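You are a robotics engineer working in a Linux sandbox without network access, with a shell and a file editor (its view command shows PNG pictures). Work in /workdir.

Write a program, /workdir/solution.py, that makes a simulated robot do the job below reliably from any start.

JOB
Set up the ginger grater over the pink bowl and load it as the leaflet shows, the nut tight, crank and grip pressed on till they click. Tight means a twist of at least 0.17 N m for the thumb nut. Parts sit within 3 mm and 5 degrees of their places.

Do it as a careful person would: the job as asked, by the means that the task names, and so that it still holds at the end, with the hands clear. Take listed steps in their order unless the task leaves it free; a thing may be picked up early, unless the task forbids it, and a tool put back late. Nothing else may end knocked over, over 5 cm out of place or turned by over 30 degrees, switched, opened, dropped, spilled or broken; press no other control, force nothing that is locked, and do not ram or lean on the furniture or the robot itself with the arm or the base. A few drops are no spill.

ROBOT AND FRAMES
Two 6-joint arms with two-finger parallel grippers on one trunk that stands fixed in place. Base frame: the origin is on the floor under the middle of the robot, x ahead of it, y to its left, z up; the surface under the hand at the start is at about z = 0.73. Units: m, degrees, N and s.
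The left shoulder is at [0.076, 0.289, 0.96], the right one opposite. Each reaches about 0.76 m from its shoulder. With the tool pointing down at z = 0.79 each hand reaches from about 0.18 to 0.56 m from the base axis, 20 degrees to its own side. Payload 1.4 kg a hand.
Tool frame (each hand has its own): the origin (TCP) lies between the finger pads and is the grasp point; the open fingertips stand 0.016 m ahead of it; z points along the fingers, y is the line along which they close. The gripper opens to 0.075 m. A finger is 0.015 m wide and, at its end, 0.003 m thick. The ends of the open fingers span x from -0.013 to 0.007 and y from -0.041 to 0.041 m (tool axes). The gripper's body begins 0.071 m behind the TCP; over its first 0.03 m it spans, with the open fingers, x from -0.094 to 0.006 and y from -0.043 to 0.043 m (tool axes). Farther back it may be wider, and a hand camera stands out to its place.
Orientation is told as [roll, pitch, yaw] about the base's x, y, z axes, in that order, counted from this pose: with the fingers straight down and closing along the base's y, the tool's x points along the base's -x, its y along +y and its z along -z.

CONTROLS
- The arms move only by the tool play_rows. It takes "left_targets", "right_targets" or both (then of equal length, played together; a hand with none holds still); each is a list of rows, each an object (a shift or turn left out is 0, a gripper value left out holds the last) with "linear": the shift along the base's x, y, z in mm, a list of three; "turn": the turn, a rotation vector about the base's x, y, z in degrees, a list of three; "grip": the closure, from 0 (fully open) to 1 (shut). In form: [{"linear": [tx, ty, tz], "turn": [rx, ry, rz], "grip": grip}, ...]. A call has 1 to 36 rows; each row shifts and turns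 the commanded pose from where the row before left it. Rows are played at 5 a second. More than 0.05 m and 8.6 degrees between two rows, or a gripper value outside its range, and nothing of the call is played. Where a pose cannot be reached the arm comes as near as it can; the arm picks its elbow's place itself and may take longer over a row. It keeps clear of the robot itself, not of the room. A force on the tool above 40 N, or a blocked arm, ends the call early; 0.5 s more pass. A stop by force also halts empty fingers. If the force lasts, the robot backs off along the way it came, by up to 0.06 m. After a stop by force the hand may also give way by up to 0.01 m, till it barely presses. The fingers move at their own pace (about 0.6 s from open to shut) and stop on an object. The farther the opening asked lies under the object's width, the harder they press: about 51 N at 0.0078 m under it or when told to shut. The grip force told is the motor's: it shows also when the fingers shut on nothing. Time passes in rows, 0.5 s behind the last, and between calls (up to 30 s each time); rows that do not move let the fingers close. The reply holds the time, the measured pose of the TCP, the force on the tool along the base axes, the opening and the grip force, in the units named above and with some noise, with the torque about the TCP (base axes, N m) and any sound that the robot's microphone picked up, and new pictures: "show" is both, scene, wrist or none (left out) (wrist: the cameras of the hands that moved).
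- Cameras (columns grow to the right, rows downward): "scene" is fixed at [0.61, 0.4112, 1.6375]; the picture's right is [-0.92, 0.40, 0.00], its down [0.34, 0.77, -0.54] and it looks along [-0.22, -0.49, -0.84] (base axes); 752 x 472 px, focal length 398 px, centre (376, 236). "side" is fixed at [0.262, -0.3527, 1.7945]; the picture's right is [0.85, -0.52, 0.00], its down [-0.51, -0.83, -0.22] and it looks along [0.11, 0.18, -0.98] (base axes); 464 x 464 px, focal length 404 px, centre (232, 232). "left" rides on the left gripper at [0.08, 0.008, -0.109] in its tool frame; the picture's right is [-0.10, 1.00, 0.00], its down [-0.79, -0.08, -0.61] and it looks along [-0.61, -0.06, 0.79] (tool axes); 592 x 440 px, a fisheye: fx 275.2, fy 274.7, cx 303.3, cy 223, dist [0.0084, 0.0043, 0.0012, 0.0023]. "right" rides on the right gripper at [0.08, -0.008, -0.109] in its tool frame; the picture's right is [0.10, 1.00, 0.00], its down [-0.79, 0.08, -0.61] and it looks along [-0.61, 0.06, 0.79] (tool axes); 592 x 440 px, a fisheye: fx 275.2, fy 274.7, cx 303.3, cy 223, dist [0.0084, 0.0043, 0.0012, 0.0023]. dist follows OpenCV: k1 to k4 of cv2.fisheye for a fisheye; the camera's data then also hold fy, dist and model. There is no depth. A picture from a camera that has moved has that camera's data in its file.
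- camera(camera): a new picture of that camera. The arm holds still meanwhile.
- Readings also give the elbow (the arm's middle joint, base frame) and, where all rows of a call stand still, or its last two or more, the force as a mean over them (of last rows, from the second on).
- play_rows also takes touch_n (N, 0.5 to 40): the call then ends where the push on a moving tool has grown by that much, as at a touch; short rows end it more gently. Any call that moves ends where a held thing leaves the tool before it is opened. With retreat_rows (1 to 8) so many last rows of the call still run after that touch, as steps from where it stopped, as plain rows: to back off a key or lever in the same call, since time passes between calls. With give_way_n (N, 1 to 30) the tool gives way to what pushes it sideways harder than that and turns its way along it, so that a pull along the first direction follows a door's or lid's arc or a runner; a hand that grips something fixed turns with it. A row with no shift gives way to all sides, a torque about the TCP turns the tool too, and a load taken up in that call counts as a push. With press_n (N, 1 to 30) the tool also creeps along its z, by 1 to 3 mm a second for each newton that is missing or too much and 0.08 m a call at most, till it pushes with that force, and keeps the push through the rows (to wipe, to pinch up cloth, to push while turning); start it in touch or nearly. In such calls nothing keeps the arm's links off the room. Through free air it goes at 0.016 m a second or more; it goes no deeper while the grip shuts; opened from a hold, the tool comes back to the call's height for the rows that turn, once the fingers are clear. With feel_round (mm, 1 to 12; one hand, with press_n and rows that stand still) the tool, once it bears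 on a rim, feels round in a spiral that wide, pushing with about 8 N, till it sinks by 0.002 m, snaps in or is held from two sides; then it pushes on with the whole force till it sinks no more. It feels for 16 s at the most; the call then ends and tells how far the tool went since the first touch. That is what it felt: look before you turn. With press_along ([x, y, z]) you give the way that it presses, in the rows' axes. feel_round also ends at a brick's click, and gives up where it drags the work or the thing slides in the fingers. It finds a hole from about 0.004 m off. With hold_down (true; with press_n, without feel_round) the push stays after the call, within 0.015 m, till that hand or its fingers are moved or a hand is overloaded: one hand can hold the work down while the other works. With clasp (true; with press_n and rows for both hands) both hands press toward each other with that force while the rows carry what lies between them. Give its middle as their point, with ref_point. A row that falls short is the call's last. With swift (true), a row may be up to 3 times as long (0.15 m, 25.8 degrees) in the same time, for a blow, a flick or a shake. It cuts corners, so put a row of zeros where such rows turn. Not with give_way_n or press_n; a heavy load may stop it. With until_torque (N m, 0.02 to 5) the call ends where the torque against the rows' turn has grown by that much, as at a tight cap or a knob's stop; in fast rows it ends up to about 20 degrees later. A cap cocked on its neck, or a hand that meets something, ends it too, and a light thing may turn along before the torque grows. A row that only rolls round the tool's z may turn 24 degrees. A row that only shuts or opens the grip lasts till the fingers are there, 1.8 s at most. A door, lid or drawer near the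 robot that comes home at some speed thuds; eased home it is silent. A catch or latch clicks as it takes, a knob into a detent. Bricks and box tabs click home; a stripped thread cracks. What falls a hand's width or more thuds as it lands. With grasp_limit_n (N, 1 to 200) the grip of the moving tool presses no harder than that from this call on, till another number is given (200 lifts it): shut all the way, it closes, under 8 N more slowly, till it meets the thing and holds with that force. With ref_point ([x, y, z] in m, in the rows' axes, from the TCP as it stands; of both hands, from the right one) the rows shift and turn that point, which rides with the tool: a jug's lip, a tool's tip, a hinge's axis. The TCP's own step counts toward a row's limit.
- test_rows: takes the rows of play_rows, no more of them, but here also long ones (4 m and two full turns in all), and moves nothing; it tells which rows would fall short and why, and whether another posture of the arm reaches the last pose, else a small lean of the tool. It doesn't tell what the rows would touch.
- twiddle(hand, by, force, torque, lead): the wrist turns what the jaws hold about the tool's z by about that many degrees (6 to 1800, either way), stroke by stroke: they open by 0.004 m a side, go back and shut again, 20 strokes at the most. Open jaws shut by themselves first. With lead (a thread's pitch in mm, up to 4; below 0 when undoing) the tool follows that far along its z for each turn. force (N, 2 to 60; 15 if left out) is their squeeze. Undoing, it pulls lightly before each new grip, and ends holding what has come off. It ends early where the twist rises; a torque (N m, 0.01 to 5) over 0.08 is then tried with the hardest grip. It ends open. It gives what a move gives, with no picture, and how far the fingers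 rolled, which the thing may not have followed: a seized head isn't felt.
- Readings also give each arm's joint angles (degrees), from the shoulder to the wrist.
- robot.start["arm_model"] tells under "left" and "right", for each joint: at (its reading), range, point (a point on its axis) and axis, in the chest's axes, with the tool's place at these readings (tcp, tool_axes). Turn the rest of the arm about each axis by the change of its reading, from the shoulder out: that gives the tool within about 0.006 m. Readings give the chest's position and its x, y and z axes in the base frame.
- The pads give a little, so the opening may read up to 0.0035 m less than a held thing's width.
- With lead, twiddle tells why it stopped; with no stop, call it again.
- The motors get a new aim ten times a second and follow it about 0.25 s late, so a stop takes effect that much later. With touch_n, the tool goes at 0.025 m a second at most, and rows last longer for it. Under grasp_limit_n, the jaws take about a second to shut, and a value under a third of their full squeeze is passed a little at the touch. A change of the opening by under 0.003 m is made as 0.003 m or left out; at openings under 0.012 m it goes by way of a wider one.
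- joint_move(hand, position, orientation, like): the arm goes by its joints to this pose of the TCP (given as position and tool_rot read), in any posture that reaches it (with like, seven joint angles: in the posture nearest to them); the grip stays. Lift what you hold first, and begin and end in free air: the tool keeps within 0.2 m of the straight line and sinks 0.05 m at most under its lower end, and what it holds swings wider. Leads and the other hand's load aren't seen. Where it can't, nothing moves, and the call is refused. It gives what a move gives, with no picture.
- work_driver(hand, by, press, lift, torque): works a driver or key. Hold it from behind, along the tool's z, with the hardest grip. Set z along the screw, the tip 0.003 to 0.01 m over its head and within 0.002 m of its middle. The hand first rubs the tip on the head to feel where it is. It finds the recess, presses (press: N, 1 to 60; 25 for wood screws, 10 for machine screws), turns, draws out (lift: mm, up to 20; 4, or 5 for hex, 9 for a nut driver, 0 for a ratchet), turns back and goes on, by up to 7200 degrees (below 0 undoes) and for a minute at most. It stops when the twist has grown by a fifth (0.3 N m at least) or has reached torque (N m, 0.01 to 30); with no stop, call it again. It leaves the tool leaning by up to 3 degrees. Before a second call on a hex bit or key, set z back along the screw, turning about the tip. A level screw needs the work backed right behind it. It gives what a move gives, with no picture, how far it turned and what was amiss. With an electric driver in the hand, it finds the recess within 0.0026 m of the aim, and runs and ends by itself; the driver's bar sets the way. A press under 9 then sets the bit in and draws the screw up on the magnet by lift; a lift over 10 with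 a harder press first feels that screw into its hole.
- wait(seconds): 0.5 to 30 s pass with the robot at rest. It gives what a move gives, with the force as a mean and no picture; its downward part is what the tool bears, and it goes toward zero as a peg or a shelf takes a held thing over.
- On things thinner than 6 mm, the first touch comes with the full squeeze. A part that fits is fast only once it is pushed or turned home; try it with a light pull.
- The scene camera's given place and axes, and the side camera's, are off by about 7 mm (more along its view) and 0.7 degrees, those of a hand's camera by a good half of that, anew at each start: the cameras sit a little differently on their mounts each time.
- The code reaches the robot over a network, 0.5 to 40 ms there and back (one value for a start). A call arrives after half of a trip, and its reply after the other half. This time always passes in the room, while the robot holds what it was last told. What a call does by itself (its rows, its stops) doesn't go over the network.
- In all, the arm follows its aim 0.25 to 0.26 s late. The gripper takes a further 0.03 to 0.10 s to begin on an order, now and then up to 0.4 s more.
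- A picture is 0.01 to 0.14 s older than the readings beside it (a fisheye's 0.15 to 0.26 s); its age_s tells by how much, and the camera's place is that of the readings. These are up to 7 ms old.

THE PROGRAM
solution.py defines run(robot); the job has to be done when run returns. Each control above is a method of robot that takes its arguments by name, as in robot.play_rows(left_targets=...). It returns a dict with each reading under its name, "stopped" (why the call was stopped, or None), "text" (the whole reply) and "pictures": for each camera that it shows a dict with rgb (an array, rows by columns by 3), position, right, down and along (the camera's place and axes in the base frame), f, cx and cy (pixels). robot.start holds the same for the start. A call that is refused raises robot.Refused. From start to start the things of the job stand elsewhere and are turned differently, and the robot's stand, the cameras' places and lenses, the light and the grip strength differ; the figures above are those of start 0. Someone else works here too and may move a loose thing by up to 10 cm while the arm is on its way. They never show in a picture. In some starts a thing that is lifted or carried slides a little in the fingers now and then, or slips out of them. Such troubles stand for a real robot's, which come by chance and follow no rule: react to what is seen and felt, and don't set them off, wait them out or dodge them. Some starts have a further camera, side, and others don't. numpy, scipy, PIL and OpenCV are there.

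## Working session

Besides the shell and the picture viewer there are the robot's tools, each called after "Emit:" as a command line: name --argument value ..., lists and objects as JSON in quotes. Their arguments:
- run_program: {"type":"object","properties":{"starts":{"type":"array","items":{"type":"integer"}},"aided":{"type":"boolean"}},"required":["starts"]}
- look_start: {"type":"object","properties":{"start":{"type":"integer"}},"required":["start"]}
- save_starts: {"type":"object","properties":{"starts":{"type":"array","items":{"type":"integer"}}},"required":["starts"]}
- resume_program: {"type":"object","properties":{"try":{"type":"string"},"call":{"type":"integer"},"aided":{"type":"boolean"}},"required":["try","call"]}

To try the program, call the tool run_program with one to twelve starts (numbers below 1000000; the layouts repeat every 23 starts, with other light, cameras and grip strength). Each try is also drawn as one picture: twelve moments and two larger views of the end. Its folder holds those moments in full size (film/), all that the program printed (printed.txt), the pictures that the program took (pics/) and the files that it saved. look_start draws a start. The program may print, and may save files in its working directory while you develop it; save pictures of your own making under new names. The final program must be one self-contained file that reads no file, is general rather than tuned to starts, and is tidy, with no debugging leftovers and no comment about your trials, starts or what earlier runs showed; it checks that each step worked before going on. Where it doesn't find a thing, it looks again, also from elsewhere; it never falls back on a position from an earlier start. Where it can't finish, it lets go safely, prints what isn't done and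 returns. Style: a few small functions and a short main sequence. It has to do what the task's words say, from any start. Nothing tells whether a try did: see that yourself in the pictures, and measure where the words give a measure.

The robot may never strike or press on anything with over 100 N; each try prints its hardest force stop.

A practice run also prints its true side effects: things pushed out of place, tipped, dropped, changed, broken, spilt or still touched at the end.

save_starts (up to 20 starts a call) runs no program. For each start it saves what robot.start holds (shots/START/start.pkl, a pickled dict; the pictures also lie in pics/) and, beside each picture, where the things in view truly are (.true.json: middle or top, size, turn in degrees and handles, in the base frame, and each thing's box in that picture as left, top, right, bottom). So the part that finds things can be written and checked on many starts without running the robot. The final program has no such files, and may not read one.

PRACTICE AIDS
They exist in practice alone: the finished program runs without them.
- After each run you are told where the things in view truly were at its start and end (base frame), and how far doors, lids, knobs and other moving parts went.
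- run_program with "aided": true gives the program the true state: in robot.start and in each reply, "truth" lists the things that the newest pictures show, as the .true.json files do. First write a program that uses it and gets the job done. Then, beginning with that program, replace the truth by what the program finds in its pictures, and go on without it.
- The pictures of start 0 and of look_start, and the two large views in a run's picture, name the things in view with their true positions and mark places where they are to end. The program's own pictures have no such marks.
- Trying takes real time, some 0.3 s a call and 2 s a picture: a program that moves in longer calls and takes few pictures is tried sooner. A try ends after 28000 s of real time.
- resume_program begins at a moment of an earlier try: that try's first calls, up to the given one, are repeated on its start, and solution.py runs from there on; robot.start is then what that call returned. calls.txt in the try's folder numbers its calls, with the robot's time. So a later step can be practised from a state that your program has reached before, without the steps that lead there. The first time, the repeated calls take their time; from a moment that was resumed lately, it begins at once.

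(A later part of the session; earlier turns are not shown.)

```bash
cd /workdir; wc -l src/*; cat src/76_base.py
```

```text
    92 src/10_geometry.py
    43 src/15_kinematics.py
   126 src/20_shapes.py
   129 src/30_parts.py
   154 src/40_vision.py
   163 src/50_world.py
   170 src/60_arm.py
   164 src/65_plan.py
   134 src/67_grasps.py
   192 src/70_find.py
   267 src/75_handle.py
   129 src/76_base.py
    80 src/77_nut.py
   107 src/78_crank.py
    46 src/79_ginger.py
    50 src/80_job.py
  2046 total
# ---------------------------------------------------------------- dragging the base to where both arms can work on it

DRAG_WAYS, DRAG_STEPS = np.exp(1j * np.radians(np.arange(0, 360, 20))), np.arange(15.0, 166, 15)
FRICTION_RADIUS = 90


def flat(points):
    """Points on the table as complex numbers."""
    return points[..., 0] + 1j * points[..., 1]


def off_site(spot, heading):
    """Under 1 where every step of the job is in reach."""
    yaw = wrap(np.degrees(np.angle(heading)) + 108 - 0.08 * spot.imag)
    return (((spot.real - 405) / 75) ** 4 + ((spot.imag + 15) / 135) ** 4 + (yaw / 17) ** 4) ** 0.25


def drags_from(spot, heading):
    """The spots and headings that the base goes through, by start, post, direction of pull and step."""
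    lever = (heading[:, None] * flat(POSTS))[:, :, None, None] / DRAG_WAYS[:, None]
    angle = 2 * np.arctan(np.tan(np.angle(lever) / 2) * np.exp(-abs(lever) * DRAG_STEPS / FRICTION_RADIUS ** 2))
    return np.broadcast_arrays(spot[:, None, None, None] + np.outer(DRAG_WAYS, DRAG_STEPS),
                               heading[:, None, None, None] * np.exp(1j * (angle - np.angle(lever))))


def base_gaps(things, spot, heading, front=100):
    """The gap between the base, which may be taken to reach farther at its crank end, and each thing."""
    gaps = []
    for thing in things:
        points = np.unique((flat(at(thing.pose, thing.kind.skin)) / 8).round()) * 8
        local = (points[abs(points - points.mean()) >= np.median(abs(points - points.mean()))] - spot[..., None]) / heading[..., None]
        gaps.append(np.maximum(np.maximum(local.real - front, -local.real - 100), abs(local.imag) - 70).min(-1))
    return np.stack(gaps, -1)


def plan_drags(world, barred):
    """Few and short drags, each a post and a path, that bring the base on site; and the things that are in the way just now.
    No post is to be held at the barred spots."""
    things = [world.cradle, world.drum] + [t for t in world.loose if t not in (world.base, world.drum)]
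    spot, heading = flat(world.base.pose[None, :3, 3]), flat(world.base.pose[None, :3, 0])
    margins, tolls = np.minimum(base_gaps(things, spot, heading) - 3, 22), np.array([9, 9] + [1.3] * (len(things) - 2))
    effort, hit, plans, best = np.zeros(1), np.zeros((1, len(things)), bool), [[]], (np.inf,)
    for depth in range(10):
        cramped, off = hit | (base_gaps(things, spot, heading, 165) < np.where(tolls < 9, 22, margins)), off_site(spot, heading)
        totals = effort + cramped @ tolls + off + 20 * np.maximum(off - (0.7 if depth else 1), 0)
        if totals.min() < best[0]:
            best = totals.min(), plans[totals.argmin()], cramped[totals.argmin()]
        if best[0] < effort.min() + 1.5:
            break
        spots, headings = drags_from(spot, heading)
        corners = spots[..., None] + headings[..., None] * (95 + 65j, 95 - 65j, -95 + 65j, -95 - 65j)
        posts = spots + headings * flat(POSTS)[:, None, None]
        risks = (np.maximum(-on_top(world, np.stack([corners.real, corners.imag], -1)) - 10, 0)
                 + np.maximum(np.hypot(posts.real - 60, abs(posts.imag) - 300) - 580, 0) ** 2 / 100
                 + np.maximum(270 - posts.real, 0) / 10 + 50 * (abs(posts[..., None] - barred) < 25).sum(-1))
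        efforts = effort[:, None, None, None] + 1 + (DRAG_STEPS / 200) ** 2 + risks.cumsum(-1) / 10
        hits = hit[:, None, None, None] | np.logical_or.accumulate(base_gaps(things, spots, headings) < margins, -2)
        order = np.argsort((efforts + hits @ tolls + 0.6 * off_site(spots, headings)).ravel())[:20000]
        cells = (spots.ravel()[order] / 25).round() + 100 * (np.angle(headings.ravel()[order]) * 4).round()
        kept = np.unravel_index(order[np.sort(np.unique(cells, return_index=True)[1])[:200]], spots.shape)
        plans = [plans[i] + [(post, spots[i, post, way, :step + 1], headings[i, post, way, :step + 1])] for i, post, way, step in zip(*kept)]
        spot, heading, effort, hit = spots[kept], headings[kept], efforts[kept], hits[kept]
    _, drags, cramped = best
    in_the_way = (base_gaps(things, *drags[0][1:]) < margins).any(0) if drags else cramped
    return drags, list(itertools.compress(things[2:], in_the_way[2:]))


def haul(arm, moves, way):
    """Takes the tool along a level path, leaning on the arm's springs as hard as the base's friction calls for."""
    start, force = arm.pose, 9 * way
    for move in [*moves, moves[-1] + 8 * unit(moves[-1])]:
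        goal = arm.joints_for(shift(*move) @ start)
        for _ in range(14):
            drive({arm: goal + arm.strain(goal, force)}, 0.2)
            lag = (move + (start - arm.pose)[:3, 3]) * (1, 1, 0)
            if norm(force) > 32:
                raise Setback("the base does not slide")
            force = force + 0.1 * lag
            if norm(lag) < 11:
                break


def drag(world, post, spots, headings):
    """Drags the base by a post, or else tells the spots at which no hand can hold that post."""
    base, kind = world.base, POST_HOLDS[post]
    moves = at(on_table(spots.real, spots.imag, np.angle(headings, deg=True)), [POSTS[post]])[:, 0] - at(base.pose, POSTS[post])
    moves[:, 2], way = 0, unit([spots[-1].real - base.pose[0, 3], spots[-1].imag - base.pose[1, 3], 0])
    ends = np.array([base.pose, shift(*moves[-1]) @ base.pose])
    costs = np.array([grasp_costs(arm, base, ends, (0, 0, 0), 24, 20 * way, kind)[:, 0] for arm in world.arms])
    totals = costs.max(1) - 6 * abs((base.pose @ kind.grasps)[:, :3, 1] @ way)
    if np.isinf(totals.min()):
        return [flat(at(ends[costs.min((0, 2)).argmax()], POSTS[post]))]
    arm = world.arms[totals.min(1).argmin()]
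    rest(arm.other)
    take_hold(arm, base, shift(z=-2.5) @ kind.grasps[totals.min(0).argmin()], kind.widths[0])
    try:
        haul(arm, moves, way)
        lay_down(base, on_table(spots[-1].real, spots[-1].imag, np.angle(headings[-1], deg=True)), 15)
    finally:
        let_go(arm)
    return []


def shadowed(world):
    """The parts that will be hard to pick up once the grater stands on its base."""
    parts = [t for t in world.loose if t is not world.base]
    costs = {t: lifting_cost(t, *parts) for t in parts if t.kind in (CRANK, GRIP, HOPPER, GINGER, PUSHER)}
    world.base.shape = TOWER
    things = [t for t in costs if lifting_cost(t, *parts) >= costs[t] + 2]
    world.base.shape = BASE.shape
    return things


def site_base(world):
    barred = []
    for _ in range(20):
        locate(world.base)
        drags, in_the_way = plan_drags(world, barred)
        path = [world.base.pose, *(on_table(s.real, s.imag, np.angle(h, deg=True)) for _, *way in drags for s, h in zip(*way))]
        world.kept = np.array([*path, path[-1] @ shift(90), path[-1] @ shift(-40)])
        if in_the_way := in_the_way or not drags and shadowed(world):
            clear_away(in_the_way[0])
        elif drags:
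            barred += drag(world, *drags[0])
        else:
            return
    raise Setback("the base does not get to where both arms reach it")
```

```bash
cd /workdir; cat src/79_ginger.py src/80_job.py; cat dev/F
```

```text
# ---------------------------------------------------------------- the ginger

def ginger_place(along):
    return shift(along, 0, -6)


def spot_ginger(ginger):
    """Looks down into the hopper for where along it a chunk has come to stand."""
    world, hopper = ginger.world, ginger.world.hopper
    taken = [t.place[0, 3] for t in world.things if t.parent is hopper and t is not ginger]
    for arm in world.arms * 2:
        rest(arm.other)
        point_camera(arm, hopper.middle, (), [*hopper.pose[:3, :2].T] * 2)
        view, eye = photograph(arm), arm.camera.pose
        observe(view, hopper, world.housing)
        guesses = {x: inv(arm.camera.pose) @ hopper.pose @ ginger_place(x) for x in range(-16, 17, 4) if all(abs(x - t) > 18 for t in taken)}
        fits = {x: fit(view, [(ginger.shape, EYE)], guess, spread(2, 2, 1, 3, 2, 1), guess, 0, blockers_for(eye, [ginger], [arm]))
                for x, guess in guesses.items()}
        along = max(fits, key=lambda x: fits[x].merit * fits[x].support)
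        ginger.put(hopper, ginger_place(along), spread(2, 2, 0.5, 3, 2, 0))
        if observe(view, ginger, start=fits[along].pose).score > SEEN:
            return
        arm.shun()
    raise Setback(f"the {ginger.name} is not seen standing in the hopper")


def load_ginger(ginger):
    """Lowers a chunk into the free end of the hopper as far as the fingers go in, and lets it go upright."""
    world, hopper = ginger.world, ginger.world.hopper
    first = world.ginger.place[0, 3] if ginger is not world.ginger else -13
    along = -math.copysign(np.clip(25 - abs(first), 12.5, 16.5), first)
    seats = [Seat(ginger, hopper, ginger_place(along), 62, short=short, spare=-4) for short in (22, 27, 32, 38)]
    seat = next((seat for seat in seats if min(seat.costs(arm).min() for arm in world.arms) < 8), seats[-1])
    if not ginger.fitted:
        arm = fetch(ginger, seat.costs)
        carry_to(arm, seat)
        enter(arm, seat, 55)
        for height in np.linspace(50, seat.short, 8):
            nudge(arm, seat.over(height))
            if seat.miss[2] > height + 5:
                break
        settle(arm, seat.over(max(seat.miss[2] + 1.5, seat.short)))
        let_go(arm, hopper, 4.5)
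    spot_ginger(ginger)


# ---------------------------------------------------------------- the job

def steps(w):
    """The steps in the leaflet's order, each a name, a function and its argument."""
    return [("finding the parts", survey, w),
            ("setting the base in reach", site_base, w),
            ("bowl", fit_part, Seat(w.bowl, w.base, shift(-39, 0, 15.7), 3, push=2)),
            ("column", fit_part, Seat(w.column, w.base, shift(60, -11, 15.2), 15.8)),
            ("thumb nut", fit_nut, w),
            ("housing", fit_part, Seat(w.housing, w.column, shift(-5.5, 11, 52), 18)),
            ("drum", fit_drum, w),
            ("crank", fit_crank, w),
            ("grip", fit_grip, w),
            ("letting the crank hang", hang_crank, w),
            ("hopper", fit_part, Seat(w.hopper, w.housing, shift(-1.5, 0, 83.6), 13.4, push=7)),
            ("first ginger", load_ginger, w.ginger),
            ("second ginger", load_ginger, w.second_ginger),
            ("pusher", fit_part, Seat(w.pusher, w.hopper, shift(z=29), 27, push=2))]


def free_hands(arms):
    """Puts down what the hands carry, and lets go of what they hold."""
    for arm in arms * 3:
        with contextlib.suppress(Setback):
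            if arm.held:
                put_aside(arm, free_spots(arm.held))
            elif arm.busy:
                let_go(arm)


def attempt(world, name, step, argument):
    """Tries a step a few times, and tells whether it worked. The drum stays held while the crank stands out sideways."""
    for _ in range(8):
        try:
            step(argument)
            return True
        except (Setback, world.robot.Refused) as trouble:
            print(f"{name}: {trouble}")
            free_hands([world.right] if name in ("crank", "grip") and world.crank.fitted else world.arms)
    return False


def run(robot):
    world = World(robot)
    left = [name for name, *_ in itertools.dropwhile(lambda step: attempt(world, *step), steps(world))]
    free_hands(world.arms)
    for arm in world.arms:
        with contextlib.suppress(Setback):
            rest(arm)
    print("Not done: " + ", ".join(left) if left else "The grater is set up and loaded.")
#!/bin/bash
cd /workdir/dev; export OMP_NUM_THREADS=1 OPENBLAS_NUM_THREADS=1
echo ${@:-$(seq 0 22)} | xargs -n1 -P2 python3 fake.py 2>&1 | grep -v "^ *[~^]*$" | tail -30 | cut -c1-260
```

```bash
cd /workdir; cat src/60_arm.py src/65_plan.py
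```

```text
# ---------------------------------------------------------------- moving the arms

MOUNT = {"left": from_step([80.2, 7.94, -108.6, -28.45, -31.37, 91.77]),
         "right": from_step([80.1, -7.85, -108.6, -30.56, -27.72, 81.11])}
PLAY = np.array([0.15, 0.2, 0.2, 0.7, 0.7, 0.7])
FRICTION = np.array([0.1, 0.3, 0.25, 0.2, 0.15, 0.15])


class Arm(Frame):
    """The frame of a tool. The soft joints have an aim and a reading, and truly stand an error off the reading."""

    def __init__(self, world, side):
        super().__init__(Frame(world, shift(*SHOULDER[side]), spread(4, 0.7)), EYE, spread(1, 1, 1, 2.2, 2.2, 2.7))
        self.side, self.error, self.camera = side, np.zeros(6), Frame(self, MOUNT[side], spread(0))
        self.aim = self.read = self.reading()
        self.busy, self.pinch, self.mishaps = False, 0.0, np.zeros((0, 6))
        self.follow()

    def reading(self):
        roll, pitch, yaw = self.world.reply[self.side + "_tool_rot"]
        position = np.multiply(self.world.reply[self.side + "_position"], 1000)
        return joints_for(self.side, shift(*position) @ turn("z", yaw) @ turn("y", pitch) @ turn("x", roll) @ turn("y", 180))

    def follow(self):
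        before, self.read, self.width = self.read, self.reading(), self.world.reply[self.side + "_width"] * 1000
        self.loosen(spread(*PLAY) * min(abs(self.read - before).max() / 60, 1))
        self.correct(0)

    def own_slopes(self):
        return joint_slopes(self.side, self.read + self.error)

    def correct(self, step):
        self.error = self.error + step
        self.place = shift(*-SHOULDER[self.side]) @ links(self.side, self.read + self.error)[-1]

    def links(self, joints):
        return self.parent.pose @ shift(*-SHOULDER[self.side]) @ np.array(links(self.side, joints + self.error))

    def joints_for(self, tool):
        return joints_for(self.side, shift(*SHOULDER[self.side]) @ inv(self.parent.pose) @ tool) - self.error

    def strain(self, joints, force, point=(0, 0, 10)):
        """How far the aim has to lead the joints for a point of the tool to push with a force."""
        *frames, tool = self.links(joints)
        point = tool[..., :3, :3] @ point + tool[..., :3, 3]
        return np.stack([(np.cross(point - frame[..., :3, 3], force) * frame[..., :3, axis]).sum(-1)
                         for frame, axis in zip(frames, (2, 1, 1, 1, 2, 0))], -1) / STIFFNESS

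    def sag(self, joints):
        return self.strain(joints, (0, 0, self.held.kind.weight if self.held else 0))

    @property
    def push(self):
        """The force that the tool exerts, beyond bearing its load."""
        slopes, lead = self.strain(self.read, np.eye(3)), self.aim - self.read - self.sag(self.read)
        return np.linalg.lstsq((slopes / FRICTION).T, lead / FRICTION, rcond=None)[0]

    def shun(self):
        self.mishaps = np.vstack([self.mishaps, self.read])

    def dread(self, joints):
        """How often something went wrong near each set of joint angles."""
        return (cdist(joints * (2, 2, 2, 1, 1, 1), self.mishaps * (2, 2, 2, 1, 1, 1), "chebyshev") < 24).sum(1)

    def fingers(self):
        return [(FINGER, np.diag([1, side, 1, 1]) @ shift(y=self.width / 2)) for side in (1, -1)]

    @property
    def held(self):
        return next((thing for thing in self.world.things if thing.parent is self), None)


def note(world, reply):
    """Takes in what a move gave."""
    world.reply = reply
    world.clicked |= "snap" in reply["text"] or "click" in reply["text"]
    for arm in world.arms:
        arm.follow()
        arm.aim = arm.read if reply["stopped"] else arm.aim
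    for arm in world.arms:
        if (thing := arm.held) and (arm.width < max(0.4 * arm.pinch, arm.pinch - 4) or "left the tool" in reply["text"]):
            lose(thing)
            raise Setback(f"the {thing.name} slipped out of the fingers")
    if reply["stopped"]:
        raise Setback(f"a move was stopped: {reply['stopped']}")


def rows_for(arm, path):
    tools = links(arm.side, path)[-1]
    return [dict(linear=(b - a)[:3, 3].tolist(), turn=to_step(b @ inv(a))[3:].tolist()) for a, b in zip(tools, tools[1:])]


def play(paths, **options):
    """Takes the aim of one arm, or of both, along a path of joint angles."""
    world = next(iter(paths)).world
    rows = {arm: rows_for(arm, np.array([arm.aim, *path])) for arm, path in paths.items()}
    for first in range(0, max(map(len, rows.values())), 36):
        note(world, world.robot.play_rows(**{arm.side + "_targets": rows[arm][first:first + 36] for arm in rows}, **options))
        for arm, path in paths.items():
            arm.aim = arm.read if f"{arm.side} hand out of reach" in world.reply["text"] else path[-1]
        if "would meet" in world.reply["text"]:
            arm.shun()
            raise Blocked("the robot was in its own way")


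def drive(aims, pace=1.0, still=0):
    """Moves the aim of one arm, or of both, straight to new joint angles."""
    rough = [row for arm, aim in aims.items() for row in rows_for(arm, np.linspace(arm.aim, aim, 9))]
    count = int(8 * max(max(norm(row["linear"]) / 32, norm(row["turn"]) / 6.4) for row in rough) / pace) + 1
    shares = np.minimum(np.arange(1, count + still + 1) / count, 1)
    shares -= 0.04 * np.sin(2 * np.pi * shares) + 0.015 * np.sin(4 * np.pi * shares)
    play({arm: arm.aim + np.outer(shares, aim - arm.aim) for arm, aim in aims.items()})


def set_jaws(arm, width, squeeze=200):
    rows = [dict(grip=float(np.clip(1 - width / 75, 0, 1))), {}]
    note(arm.world, arm.world.robot.play_rows(**{arm.side + "_targets": rows}, grasp_limit_n=squeeze))


def ease(arm, aim, pace):
    """Moves the aim, and takes it back if the tool meets something."""
    drive({arm: aim}, pace)
    if norm(arm.push) > 8:
        drive({arm: arm.read + arm.sag(arm.read)})
        arm.shun()
        raise Blocked(f"the {arm.side} hand met something")


def nudge(arm, tool):
    """Moves the aim by nearly as much as the tool is off a pose."""
    ease(arm, arm.aim + 0.8 * (arm.joints_for(tool) - arm.read), 0.25)


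def slide(arm, way, length, push, stride=4):
    """Moves the tool along a line, pushing harder where it sticks. Tells how far it got."""
    start, trim, gone, force = arm.pose, arm.aim - arm.read, 0.0, 0.0
    while force <= push and gone < length:
        goal = arm.joints_for(shift(*way * min(gone + stride, length + 1.5)) @ start)
        drive({arm: goal + trim + arm.strain(goal, force * way)}, 0.15)
        before, gone = gone, (arm.pose - start)[:3, 3] @ way
        force = force + 1.5 if gone - before < 1.2 else max(force - 1.5, 0) if gone - before > 1.5 * stride else force
    return gone


def settle(arm, tool, tolerance=0.8, tries=4):
    for _ in range(tries):
        miss = to_step(inv(tool) @ arm.pose)
        if norm(miss[:3]) < tolerance and norm(miss[3:]) < 1.5 * tolerance:
            return
        nudge(arm, tool)


def glide(arm, tool, pace=0.3):
    """A short, straight move through free air."""
    goal = np.clip(arm.joints_for(tool), LOWEST - 1, HIGHEST + 1)
    ease(arm, goal + arm.sag(goal) + FRICTION * np.tanh((goal - arm.read) / 0.3), pace)


def photograph(arm):
    return View(arm.world.robot.camera(camera=arm.side)["pictures"][arm.side], arm.camera)


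def calibrate_camera(arm):
    """Finds how the camera sits on the hand from its picture of the open fingers."""
    view, guess = photograph(arm), inv(MOUNT[arm.side])
    doubt = carry(MOUNT[arm.side]) @ spread(4, 4, 6, 0.3, 0.3, 0.3) @ carry(MOUNT[arm.side]).T
    fits = [fit(view, arm.fingers(), guess, doubt, shift(z=z) @ guess, 24, reaches=(8, 4, 2, 2)) for z in (-10, -5, 0, 5, 10)]
    arm.camera.place, arm.lens = inv(max(fits, key=lambda found: found.merit).pose), view


# ---------------------------------------------------------------- keeping clear

def finger_balls():
    for z in (14.6, 9, 2, -7, -18, -32, -50):
        radius = np.interp(z, (-58, -40, -14.5, 12.5), (11.5, 8.3, 3.2, 1.4))
        for x in np.linspace(radius - 5.6 - 0.8 * max(12.5 - z, 0), 8 - radius, 4):
            yield from ((x, radius, z, radius, 0.5), (x, -radius, z, radius, -0.5))


HAND_BALLS = np.array([*finger_balls(), *((x, y, -73, 18, 0) for x in (-80, -56, -32, -8) for y in (-29, 0, 29)),
                       (20, 0, -135, 12, 0), (50, 0, -128, 10, 0), (84, 0, -113, 21, 0), (-44, 0, -112, 32, 0), (-44, 0, -166, 38, 0),
                       (-15, 29, -54, 9, 0.5), (-15, -29, -54, 9, -0.5)])
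ARM_BALLS = [(1, (0, 0, 170), 42), (1, (0, 0, 264), 52), *((2, (x, 0, 55), 45) for x in (60, 120, 180)),
             (3, (0, 0, 0), 50), (3, (70, 0, 66), 38), (3, (30, 0, 50), 38)]
TRUNK = Shape([box((-200, 154), both(440), (805, 880)), *(lathe([(860, 62), (1005, 62)], shift(60, y)) for y in (300, -300))])
FAR = 40.0


def hand_balls(tools, widths):
    centres = HAND_BALLS[:, :3] + np.multiply.outer(widths, np.outer(HAND_BALLS[:, 4], (0, 1, 0)))
    return at(tools, centres), HAND_BALLS[:, 3]


def arm_balls(arm, joints, widths, load=None):
    """Centres and radii of balls that fill the arm, and what it carries, at each set of joint angles."""
    frames = arm.links(joints)
    balls = [(at(frames[link], [centre]), [radius]) for link, centre, radius in ARM_BALLS] + [hand_balls(frames[-1], widths)]
    if load:
        balls.append((at(frames[-1] @ load.place, load.kind.skin), np.full(len(load.kind.skin), 2)))
    return np.concatenate([centres for centres, _ in balls], -2), np.concatenate([radii for _, radii in balls])


def gap_to(placed, centres, radii):
    """For each set of balls, the least gap to any of the placed shapes."""
    points, sizes = centres.reshape(-1, 3), np.resize(radii, centres.size // 3)
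    gaps = np.full(len(points), FAR)
    for shape, pose in placed:
        middle, reach = at(pose, shape.middle), abs(pose[:3, :3]) @ shape.half + FAR
        near = np.flatnonzero((abs(points[:, 0] - middle[0]) < reach[0] + sizes) & (abs(points[:, 1] - middle[1]) < reach[1] + sizes))
        local = at(inv(pose), points[near])
        gap = norm(np.maximum(abs(local - shape.middle) - shape.half, 0))
        close = gap - sizes[near] < 25
        gap[close] = np.maximum(gap[close], shape.gap(local[close]))
        gaps[near] = np.minimum(gaps[near], gap - sizes[near])
    return gaps.reshape(centres.shape[:-1]).min(-1)


def obstacles(world, *ignored):
    return [(TRUNK, EYE)] + [(t.shape, t.pose) for t in world.things if t.known and t not in ignored]


def fence_gap(world, centres, radii):
    """How far each set of balls stays within a funnel round the robot and the parts; other things may stand beyond it."""
    inside = np.vstack([[(-300, -650), (-300, 650), (330, -480), (330, 480), (500, 0)], world.table,
                        *(t.middle[:2] for t in world.things if t.known > 1 and not len(world.table))])
    planes = ConvexHull(inside).equations
    beyond = (centres[..., :2] @ planes[:, :2].T + planes[:, 2]).max(-1)
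    return (20 + 0.45 * (centres[..., 2] - TABLE) - beyond - radii).min(-1)


def gap_to_arm(arm, joints, centres, radii):
    others, sizes = arm_balls(arm, np.array(joints), arm.width)
    apart = [(cdist(centres.reshape(-1, 3), other) - sizes).min(1).reshape(len(centres), -1) for other in others]
    return (apart - radii).min((0, 2)) - 10


def clearance(arm, joints, booked=()):
    """For each set of joint angles, how far the arm and its load stay from everything, and from where the other arm will be."""
    centres, radii = arm_balls(arm, joints, arm.width, arm.held)
    return np.min([gap_to(obstacles(arm.world, arm.held), centres, radii), gap_to_arm(arm.other, [arm.other.read, *booked], centres, radii),
                   (centres[..., 2] - radii).min(1) - TABLE, fence_gap(arm.world, centres, radii) + 20], 0)


def waypoints(arm, ends):
    """Joint angles over the two ends of a way, and round about the line between them."""
    chance = arm.world.chance
    lifts = shift(*chance.uniform(20, 160, 50) * chance.normal((0, 0, 1), (0.3, 0.3, 0), (50, 3)).T)
    lifted = arm.joints_for(lifts @ np.tile(arm.links(ends)[-1], (25, 1, 1)) @ shift(z=-chance.exponential(25, 50)))
    between = ends[0] + chance.uniform(-0.2, 1.2, (300, 1)).clip(0, 1) * (ends[1] - ends[0])
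    between += chance.uniform(3, 35, (300, 1)) * chance.normal((0, -0.5, 0, 0, 0, 0), 1, (300, 6))
    return np.clip(np.vstack([lifted, between]), LOWEST + 3, HIGHEST - 3)


def route(arm, goal, margin=24):
    """Joint angles to pass through on the way to the goal."""
    ends = np.array([arm.read, goal])
    tight = clearance(arm, ends)

    def free(path):
        return clearance(arm, path) >= np.minimum((tight - 3 + margin / 40 * cdist(path, ends, "chebyshev")).min(1), margin)

    nodes = waypoints(arm, ends)
    nodes = np.vstack([ends, nodes[free(nodes)][:130]])
    lengths, tried = cdist(nodes, nodes) + 15, set()
    for _ in range(500):
        cost, toward = dijkstra(lengths, indices=1, return_predecessors=True)
        if np.isinf(cost[0]):
            break
        stops = [0]
        while stops[-1] != 1:
            stops.append(toward[stops[-1]])
        for a, b in zip(stops, stops[1:]):
            if (a, b) not in tried and not free(np.linspace(nodes[a], nodes[b], 4 + int(norm(nodes[a] - nodes[b]) / 2.5))).all():
                lengths[[a, b]] += 3
                lengths[a, b] = lengths[b, a] = np.inf
                break
            tried.add((a, b))
        else:
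            return nodes[stops[1:]]
    if margin < 10:
        raise Blocked(f"the {arm.side} arm has no free way")
    return route(arm, goal, margin - 8)


def travel(arm, goal):
    for joints in route(arm, goal):
        drive({arm: joints + arm.sag(joints)}, 0.7 if arm.held else 1, still=1)
        if abs(arm.read - joints).max() > 5:
            drive({arm: arm.read})
            arm.shun()
            raise Blocked(f"the {arm.side} arm was held up")


def rest(arm):
    joints = np.array([math.copysign(20, SHOULDER[arm.side][1]), -10, 110, 65, 0, 0])
    if abs(arm.read - joints).max() > 3 and not arm.busy:
        travel(arm, joints)


def viewpoints(arm, target, things, across, nearest, booked):
    """Joint angles from which the arm's camera sees much of the things, looking across the given directions; best first."""
    low, high, chance = np.array([-180, 110, -180, nearest, -30, -35]), np.array([180, 180, 180, nearest + 200, -8, 35]), arm.world.chance

    def rate(draws):
        bearing, lean, roll, distance, up, aside = (low + (high - low) * draws).T
        eyes = (shift(*target) @ turn("z", bearing) @ turn("y", lean) @ turn("z", roll)
                @ shift(z=-distance) @ turn("x", up) @ turn("y", aside))
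        joints = arm.joints_for(eyes @ inv(arm.camera.place))
        marks = sum(1.5 * np.log(norm(np.cross(unit(target - eyes[:, :3, 3]), way)) + 0.1) for way in across)
        marks = marks - np.log(distance) - norm(joints - arm.read) / 400 - arm.dread(joints) - 99
        fine = slack(joints) > 4
        marks[fine] += 99 + np.minimum(clearance(arm, joints[fine], booked) - 24, 0)
        return marks, joints, eyes

    def seen(eye):
        lines = [visible_lines(arm.lens, [(t.shape, EYE)], inv(eye) @ t.pose, blockers_for(eye, [t], [arm.other])) for t in things]
        return sum(np.log(weights.sum() + 1) for *_, weights, _ in lines)

    draws = chance.uniform(0, 1, (4000, 6))
    draws = draws[np.argsort(-rate(draws)[0])[:30]]
    for scale in np.geomspace(0.15, 0.04, 8):
        tries = np.clip(draws + np.linspace(0, scale, 16)[:, None, None] * chance.normal(0, (0.4, 1, 0.4, 2, 3, 3), (16, 30, 6)), 0, 1)
        draws = tries[rate(tries.reshape(-1, 6))[0].reshape(16, 30).argmax(0), np.arange(30)]
    found = [(mark + seen(eye), joints) for mark, joints, eye in zip(*rate(draws)) if mark > -14]
    return [joints for _, joints in sorted(found, key=lambda pair: -pair[0])]


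def point_camera(arm, target, things=(), across=(), nearest=150, booked=()):
    for joints in viewpoints(arm, target, things, across, nearest, booked)[:5]:
        with contextlib.suppress(Blocked):
            return travel(arm, joints)
    raise Blocked(f"the {arm.side} camera finds no place to look from")
```

```bash
cd /workdir; cat src/70_find.py src/75_handle.py
```

```text
# ---------------------------------------------------------------- finding things

def patches(view):
    """The tint and the convex outline of each coloured patch that stands mostly free of others, largest first."""
    found, coloured = [], cv2.dilate(view.tints[[RED, PINK]].max(0), np.ones((3, 3)))
    for tint, levels in ((RED, (0.5, 2)), (PINK, (0.7,)), (TAN, (0.5, 1.2, 2.2)), (GLASS, (0.5, 1.1)), (DARK, (0.9, 1.3, 1.6))):
        for level in levels:
            mask = view.tints[tint] > level + (tint == DARK) * coloured
            mask = cv2.morphologyEx(mask.astype(np.uint8), cv2.MORPH_OPEN, np.ones((3, 3)))
            mask = cv2.morphologyEx(mask, cv2.MORPH_CLOSE, np.ones((9, 9) if tint in (DARK, GLASS) else (1, 1)))
            for edge in cv2.findContours(mask, cv2.RETR_EXTERNAL, cv2.CHAIN_APPROX_NONE)[0]:
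                outline = cv2.convexHull(edge)[:, 0].astype(np.float32)
                area, centre = cv2.contourArea(outline), centre_of(outline)
                if area < 40 or any(t == tint and abs(a / area - 1) < 0.2 and norm(c - centre) < 4 for a, c, t, _ in found):
                    continue
                if tint in (RED, PINK) or (sample(coloured, edge + 3 * unit(edge - centre)) > 0.5).mean() < 0.25:
                    found.append((area, centre, tint, outline))
    return [patch[2:] for patch in sorted(found, key=lambda patch: -patch[0])]


def centre_of(outline):
    moments = cv2.moments(outline)
    return np.array([moments["m10"], moments["m01"]], np.float32) / (moments["m00"] + 1e-9)


def likeness(view, patch, pose, outline):
    """How much an outline has in common with that of a shape's tinted patch, middle on middle."""
    own = cv2.convexHull(view.project(at(pose, patch)).astype(np.float32))[:, 0]
    common = cv2.intersectConvexConvex(own - centre_of(own), outline - centre_of(outline))[0]
    return common / (cv2.contourArea(own) + cv2.contourArea(outline) - common)


def lay_on_ray(eye, ray, stance, point):
    """The pose on the table in which a point of a thing in the given stance lies on a camera's ray."""
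    point, ray = at(stance, point), eye[:3, :3] @ ray
    return shift(*eye[:3, 3] + ray * (TABLE + point[2] - eye[2, 3]) / min(ray[2], -0.1) - point) @ stance


def sighting(view, outline, thing, patch, pose):
    """A patch read as a thing near some pose: how well it fits, the kind, the pose on the table, the pose in the camera's frame."""
    eye, shape = view.camera.pose, thing.shape
    matrix = carry(inv(pose) @ shift(*at(pose, patch.mean(0))))
    found = fit(view, [(shape, EYE)], inv(eye) @ pose, matrix @ spread(5, 5, 5, 2, 2, 10) @ matrix.T, inv(eye) @ pose, 8)
    quality = found.merit * likeness(view, patch, found.pose, outline) ** 0.5 * found.support / (found.support + 6)
    way, stance = stance_near(thing.rests, eye @ found.pose)
    pose = lay_on_ray(eye, unit(at(found.pose, shape.middle)), stance, shape.middle)
    return quality * (1 if way < len(thing.kind.rests) else 0.93), thing.kind, pose, found.pose


def sightings(view, outline, thing, patch):
    """The ways to read a patch as a thing."""
    eye, kind, world = view.camera.pose, thing.kind, thing.world
    ray, middle = view.rays(centre_of(outline)), (patch.max(0) + patch.min(0)) / 2
    poses = [lay_on_ray(eye, ray, turn("z", yaw) @ rest, middle)
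             for rest in thing.rests for yaw in range(0, 360 // len(kind.folds) if rest[2, 2] > 0.9 else 360, 15)]
    spot = poses[0][:3, 3]
    if spot[0] < 135 or unit(spot - eye[:3, 3])[2] > -0.45 or min(norm(spot - shoulder) for shoulder in SHOULDER.values()) > 850:
        return []
    if len(world.table) and on_top(world, spot[None]) < -130:
        return []
    alike = np.array([likeness(view, patch, inv(eye) @ pose, outline) for pose in poses])
    found = [sighting(view, outline, thing, patch, poses[i]) for i in np.argsort(-alike)[:6 + 4 * len(thing.rests)]
             if alike[i] > max(0.5, alike.max() - 0.2)]
    if found and kind.twin is not None:
        found.append(sighting(view, outline, thing, patch, eye @ max(found, key=lambda s: s[0])[3] @ kind.twin))
    return [s for s in found if s[0] > 0.35]


def turned_alike(kind, pose, other):
    return np.trace(inv(pose) @ other @ kind.folds, axis1=1, axis2=2).max() > 3.8


def lay_down(thing, pose, doubt=30):
    thing.put(thing.world, pose, spread(0))
    thing.loosen(spread(doubt, doubt, 0.3, 0.5, 0.5, doubt / 2))
    thing.fallen = abs(pose[2, 2] - thing.kind.rests[0, 2, 2]) > 0.3


def lose(thing):
    """Takes a thing to lie somewhere under where it was last."""
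    lay_down(thing, on_table(*thing.pose[:2, 3]) @ thing.kind.rests[0])
    thing.known, thing.lead, thing.rests = 0.01, 0.0, thing.kind.falls


def take_in(view, found):
    """Takes in the readings of one patch, best first. What more pictures show, and show better, overrules the rest."""
    world, (quality, kind, pose, _) = view.camera.world, found[0]
    spot = at(pose, kind.shape.middle)
    world.sighted.append((quality, view.number, kind, spot))
    backing = sorted(s[:2] for s in world.sighted if s[2] is kind and norm(s[3] - spot) < 35)
    evidence = sum({number: quality for quality, number in backing}.values())
    apart = {t: norm(t.middle - spot) for t in world.things if t.known}
    rivals = [t for t in apart if apart[t] < (40 if t.kind is kind else 22) and t is not world.cradle]
    thing = min((t for t in world.loose if t.kind is kind), key=lambda t: apart[t] - 99 if t in rivals else t.known)
    if thing not in rivals:
        if any(t.known > evidence or t not in world.loose for t in [thing, *rivals]):
            return
        for rival in rivals:
            rival.known = 0.0
        lay_down(thing, pose)
        thing.lead = 0.0
    for_it, against = ([s for s in found if s[1] is kind and turned_alike(kind, s[2], thing.pose) == alike] + [(0.3,)]
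                       for alike in (True, False))
    thing.lead += for_it[0][0] - against[0][0]
    if thing.lead < 0:
        thing.lead, for_it = -thing.lead, against
        lay_down(thing, for_it[0][2])
    if len(for_it) > 1:
        thing.known = max(thing.known, evidence)
        observe(view, thing, start=for_it[0][3])


def scan(view):
    """Takes in every loose thing that a picture shows."""
    world = view.camera.world
    for tint, outline in patches(view):
        things = {t.kind: t for t in sorted(world.loose, key=lambda t: len(t.rests)) if t.shape.tint == tint}
        if found := [s for thing in things.values() for patch in thing.shape.patches for s in sightings(view, outline, thing, patch)]:
            take_in(view, sorted(found, key=lambda s: -s[0]))


def nearest_arm(thing):
    return min(thing.world.arms, key=lambda arm: (arm.busy, norm(thing.middle - SHOULDER[arm.side])))


def inspect(thing):
    """Looks at a loose thing from near by, and forgets it if it is not seen."""
    world, spot, known = thing.world, thing.middle, thing.known
    arm = nearest_arm(thing)
    rest(arm.other)
    point_camera(arm, spot, [thing], unit(world.chance.normal(EYE[:2, :3], 0.5)), 150 + norm(thing.shape.half))
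    view, thing.known = photograph(arm), 0.01
    world.sighted = [s for s in world.sighted if norm(s[3] - spot) > 35]
    scan(view)
    if thing.known < 0.5:
        found = observe(view, thing)
        thing.known = 0.6 * (found.score > SEEN + 2.5 / (found.support + 1))
    if thing.known and norm(thing.middle - spot) < 35:
        thing.known += known
    elif len(world.table) and thing.kind not in (BASE, DRUM):
        thing.rests = thing.kind.falls
        scan(view)


def overviews(world):
    """Takes the two cameras over the table in turn, three times in slightly different ways."""
    for offset in (0, 12, -12):
        for arm, outward in ((world.left, 1), (world.right, -1)):
            for bearing, reach, rise, tilt in ((0, 330, 60, 18), (35, 320, 60, 12), (0, 240, -20, -15), (-35, 300, 60, 12)):
                tool = shift(*SHOULDER[arm.side]) @ turn("z", bearing * outward + offset) @ shift(reach, 0, rise)
                with contextlib.suppress(Setback):
                    rest(arm.other)
                    travel(arm, arm.joints_for(tool @ turn("y", 180 - tilt - offset / 2)).clip(LOWEST + 3, HIGHEST - 3))
                    yield photograph(arm)


def find(*things):
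    """Looks round till the things are known, and which way round they lie."""
    views, looks = overviews(things[0].world), dict.fromkeys(things, 0)
    for count in itertools.count():
        while unsure := [t for t in things if t.known and (t.known < 1 or t.lead < 0.12) and looks[t] < 4]:
            if count < 8 and len(things) > 1:
                break
            looks[unsure[0]] += 1
            with contextlib.suppress(Setback):
                inspect(unsure[0])
        missing = [t.name for t in things if t.known < 1]
        if not missing and not unsure:
            return
        if not (view := next(views, None)):
            raise Setback("not found: " + ", ".join(missing))
        scan(view)


def locate(thing):
    """Makes sure of a loose thing before it is picked up."""
    if thing.known:
        inspect(thing)
    find(thing)


def survey(world):
    for arm in world.arms:
        rest(arm)
        calibrate_camera(arm)
    find(*world.loose)
    world.cradle.put(world.drum, inv(CRADLED), spread(0))
    world.cradle.hang_on(world)
    world.cradle.known = 1.0
    world.table = np.vstack([at(t.pose, t.shape.corners)[:, :2] for t in world.things])


# ---------------------------------------------------------------- picking up and putting down

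class Seat:
    """Where a thing belongs on its host, and for how long a stretch it slides in; the first grasp may leave it short by so much,
    and the jaws have so much to spare for letting go."""

    def __init__(self, thing, host, place, depth, push=9, clear=20, mouth=8, short=0, spare=12, handicap=0, arm=None):
        self.thing, self.host, self.place, self.depth, self.push, self.short = thing, host, place, depth, push, short
        self.clear, self.mouth, self.spare, self.handicap, self.arm, self.fold = depth + clear, depth + mouth, spare, handicap, arm, EYE

    @property
    def pose(self):
        return self.host.pose @ self.place @ self.fold

    @property
    def miss(self):
        return to_step(inv(self.pose) @ self.thing.pose)

    @property
    def up(self):
        return (EYE if self.host is self.thing.world else self.pose)[:3, 2]

    def over(self, height, aside=EYE):
        """The pose of the tool that holds the thing so high over the seat."""
        return shift(*height * self.up) @ self.pose @ aside @ inv(self.thing.place)

    def costs(self, arm):
        pose = self.pose @ shift(z=self.short)
        costs = grasp_costs(arm, self.thing, [pose], pose[:3, 2] * (self.clear - self.short), self.spare - 2)[0].min(0)
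        return costs + (self.handicap if self.arm in (None, arm) else np.inf)


def look(arm, *things):
    """Takes a picture, and tells whether it shows the last of the things."""
    view, world = photograph(arm), arm.world
    grater = [t for t in world.things if t is world.base or t.fitted]
    together = list(dict.fromkeys(t for t in (*things, *grater) if t in grater))
    if things[0] in grater and len(together) > 1:
        observe(view, *together)
    return [observe(view, thing).score > SEEN for thing in things][-1]


def make_sure(arm, thing):
    """Checks from close by that a loose thing is still there, and lies the way round that it was taken to."""
    view, eye, twin = photograph(arm), arm.camera.pose, thing.kind.twin
    found = observe(view, thing)
    if found.score < SEEN:
        thing.known, thing.lead = 0.01, 0.0
        arm.shun()
        raise Setback(f"the {thing.name} is not where it was")
    if twin is not None:
        turned = best_fit(view, [(thing.shape, EYE)], found.pose @ twin, spread(2, 2), blockers_for(eye, [thing], [arm]))
        if turned.merit > found.merit + 0.07:
            lay_down(thing, thing.pose @ twin, 4)
            thing.lead = 1.0
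            raise Setback(f"the {thing.name} lies the other way round")


def take_hold(arm, thing, grasp, width):
    set_jaws(arm, opening(width))
    travel(arm, arm.joints_for(thing.pose @ grasp @ shift(z=-50)))
    for back in (22, 0, 0):
        if back and not thing.fitted:
            make_sure(arm, thing)
        else:
            look(arm, thing)
        glide(arm, thing.pose @ grasp @ shift(z=-back))
    settle(arm, thing.pose @ grasp)
    arm.busy = True
    set_jaws(arm, 0, thing.kind.squeeze)
    if not -min(4.5, 0.75 * width) < arm.width - width < 3:
        arm.shun()
        raise Setback(f"the fingers did not close on the {thing.name}")


def pick(arm, thing, grasp, width):
    take_hold(arm, thing, grasp, width)
    thing.hang_on(arm)
    thing.loosen(spread(1.5, 3))
    arm.pinch = arm.width
    glide(arm, shift(*LIFT) @ arm.pose)
    look(arm, thing)


def let_go(arm, parent=None, spare=14):
    drive({arm: arm.read}, 0.4)
    if arm.held:
        arm.held.hang_on(parent)
    arm.busy = False
    set_jaws(arm, arm.width + spare)
    glide(arm, arm.pose @ shift(z=-45))


def carry_to(arm, seat):
    """Carries the held thing to just over its seat, turned the way that suits the arm best."""
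    thing = seat.thing
    joints = arm.joints_for(np.array([seat.over(height, thing.kind.folds) for height in (seat.short, seat.clear)]))
    room, gap = slack(joints).min(0), elbow_room(arm, thing, joints[0], arm.width + seat.spare)
    best = np.argmax(np.minimum(room, 20) + gap - norm(joints[0] - arm.read) / 20 + 10 * np.minimum(np.minimum(room, gap), 3))
    seat.fold = seat.fold @ thing.kind.folds[best]
    travel(arm, joints[1, best])


def set_down(arm, pose):
    thing = arm.held
    seat = Seat(thing, arm.world, pose, 0, clear=LIFT[2])
    carry_to(arm, seat)
    look(arm, thing)
    with contextlib.suppress(Blocked):
        glide(arm, seat.over(16))
        for height in (12, 8, 5):
            nudge(arm, seat.over(height))
        slide(arm, -seat.up, 16, 2)
    let_go(arm, arm.world)
    lay_down(thing, on_table(*thing.pose[:2, 3]) @ stance_near(thing.kind.falls, pose)[1], 8)
    thing.rests = thing.kind.falls if thing.fallen else thing.kind.rests


def rake_path(arm, thing):
    """Joint angles that lay the fingertips over a thing's far edge, by choice near an end, and draw them back."""
    x, y, _ = thing.middle - SHOULDER[arm.side]
    outward = shift(*thing.middle) @ turn("z", np.degrees(math.atan2(y, x)))
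    points = np.mgrid[-40:40, -22:23:22, -20:20].reshape(3, -1).T
    points = points[thing.shape.gap(at(inv(thing.pose) @ outward, points)) < 0]
    edges = [max(points[points[:, 1] == side], key=sum) for side in np.unique(points[:, 1])]
    tools = np.array([shift(*edge) @ turn("y", pitch) @ turn("z", roll) @ shift(z=-16)
                      for edge in edges for pitch in range(115, 165, 3) for roll in (-90, 90)])
    joints = arm.joints_for(outward @ shift((6, 6, -35, -75), 0, (24, 0, 0, 0))[:, None] @ tools)
    gaps = elbow_room(arm, thing, joints.reshape(-1, 6), 0).reshape(4, -1).min(0)
    marks = np.where(slack(joints).min(0) > 2, np.minimum(gaps, 25) + abs(tools[:, 1, 3]) / 3, -np.inf)
    if np.isinf(marks.max()):
        raise Setback(f"the {thing.name} is out of reach")
    return joints[:, marks.argmax()]


def rake(arm, thing):
    """Draws a low thing that no grasp reaches nearer, or first makes room for that."""
    path = rake_path(arm, thing)
    over, touch, _, end = arm.links(path)[-1]
    for other in arm.world.loose:
        if other not in (thing, arm.world.base) and gap_to([(other.shape, other.pose)], *arm_balls(arm, path, 0)).min() < 10:
            return clear_away(other, on_table(*other.middle[:2]), on_table(*end[:2, 3]))
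    over, pull = inv(thing.pose) @ over, (end - touch)[:3, 3]
    set_jaws(arm, 0)
    travel(arm, path[0])
    look(arm, thing)
    settle(arm, thing.pose @ over)
    slide(arm, -EYE[2, :3], 35, 2)
    goals = arm.joints_for(shift(*np.outer(pull, np.linspace(0, 1, 20))) @ arm.pose)
    play({arm: goals + arm.strain(goals, 2 * unit(pull) - (0, 0, 3))})
    glide(arm, shift(*LIFT) @ arm.pose)
    lay_down(thing, shift(*pull / 2) @ thing.pose)


def fetch(thing, goal, pick_up=True):
    """Hands a thing on by way of the table till one grasp takes it to its goal. Tells the arm for that grasp."""
    for _ in range(8):
        locate(thing)
        if neighbour := hindrance(thing):
            clear_away(neighbour, on_table(*thing.middle[:2]), on_table(*neighbour.middle[:2]))
            continue
        if np.isinf(lifting_cost(thing)) and thing.middle[2] < TABLE + 16:
            rake(nearest_arm(thing), thing)
            continue
        arm, grasp, width, stop = next_hop(thing, goal)
        if stop is not None or pick_up:
            rest(arm.other)
            pick(arm, thing, grasp, width)
        if stop is None:
            return arm
        set_down(arm, stop)
    raise Setback(f"the {thing.name} does not get to where it is needed")


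def put_aside(arm, spots):
    """Sets the held thing down on the handiest of the spots."""
    thing = arm.held
    joints = arm.joints_for((shift(z=[[0], [LIFT[2]]]) @ spots)[:, :, None] @ thing.kind.folds @ inv(thing.place))
    room = slack(joints).min(0)
    spot, fold = np.nonzero(room > 2)
    gap = elbow_room(arm, thing, joints[0, spot, fold], arm.width + 14)
    if not (gap > 2).any():
        raise Setback(f"there is no room to put the {thing.name} down")
    costs = 10 / room[spot, fold] + 12 / np.maximum(gap - 2, 0.01) + norm(spots[spot, :3, 3] - thing.middle) / 300
    set_down(arm, spots[spot[costs.argmin()]])


def clear_away(thing, *kept):
    spots = free_spots(thing, *kept)
    put_aside(fetch(thing, lambda arm: grasp_costs(arm, thing, spots[:60], LIFT).min((0, 1), initial=np.inf)), spots)


# ---------------------------------------------------------------- fitting things

def watch(seat, arms):
    return any([look(arm, seat.host, seat.thing) for arm in arms])


def frame_mouth(arm, seat):
    """Brings the other hand's camera to bear on where the thing goes in."""
    mouth = at(seat.pose, (0, 0, seat.mouth))
    across = [seat.up, unit(mouth - arm.camera.pose[:3, 3])]
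    if not arm.other.busy:
        with contextlib.suppress(Blocked):
            point_camera(arm.other, mouth, [seat.thing, seat.host], across, booked=[arm.joints_for(seat.over(seat.short))])
    watch(seat, [arm.other])


def enter(arm, seat, until):
    """Finds the way into the seat by light touches that spiral out from where the pictures show it."""
    watch(seat, [arm])
    frame_mouth(arm, seat)
    if not any(look(each, seat.host) for each in (arm.other, arm)):
        raise Setback(f"the {seat.host.name} is not where it was")
    glide(arm, seat.over(seat.depth + 9))
    for touch in range(16):
        if touch % 6 == 5:
            frame_mouth(arm, seat)
        aside = turn("z", 137.5 * touch) @ shift(0.55 * touch ** 0.5) @ turn("z", 1.2 * math.sin(touch) - 137.5 * touch)
        for height in (6, 4.5, 3, 1.5, 0):
            nudge(arm, seat.over(seat.depth + height, aside))
            if height == 6:
                hover = arm.aim
            if height == 6 and touch % 3 == 2 or height in (6, 3) and touch == 0:
                watch(seat, arm.world.arms)
        trim = arm.aim - arm.read
        slide(arm, -seat.up, seat.miss[2] - until, 2)
        if seat.miss[2] < until + 2:
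            return drive({arm: arm.read + trim}, 0.25)
        drive({arm: hover + (hover - arm.read) / 2}, 0.25)
        seat.thing.loosen(spread(0.3, 0.7))
    raise Setback(f"the {seat.thing.name} does not go in")


def insert(arm, seat):
    carry_to(arm, seat)
    enter(arm, seat, max(seat.depth - 7, 0))
    slide(arm, -seat.up, seat.miss[2] + 4, seat.push)
    if seat.miss[2] > seat.short + 4:
        slide(arm, seat.up, seat.clear - seat.miss[2], 15)
        raise Setback(f"the {seat.thing.name} sticks")
    let_go(arm, seat.host)
    confirm(seat)


def fit_part(seat):
    insert(fetch(seat.thing, seat.costs), seat)


def confirm(seat):
    """Takes the thing as fitted, if a camera sees it so."""
    thing, arms = seat.thing, seat.thing.world.arms
    play = spread(0.4, 0.4, 4, 1, 1, 3) if seat.short else spread(0.4, 0.5)
    thing.put(seat.host, seat.place @ shift(z=np.clip(seat.miss[2], 0, seat.short)), play)
    seat.host.loosen(spread(0.5, 0.8) * seat.host.fitted)
    if watch(seat, arms):
        return
    for arm in [arm for arm in arms if not arm.busy] * 2:
        with contextlib.suppress(Blocked):
            rest(arm.other)
            point_camera(arm, thing.middle, [thing], [unit(thing.middle - arm.camera.pose[:3, 3])])
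            if watch(seat, [arm]):
                return
    lose(thing)
    raise Setback(f"the {thing.name} is not seen in its place")
```

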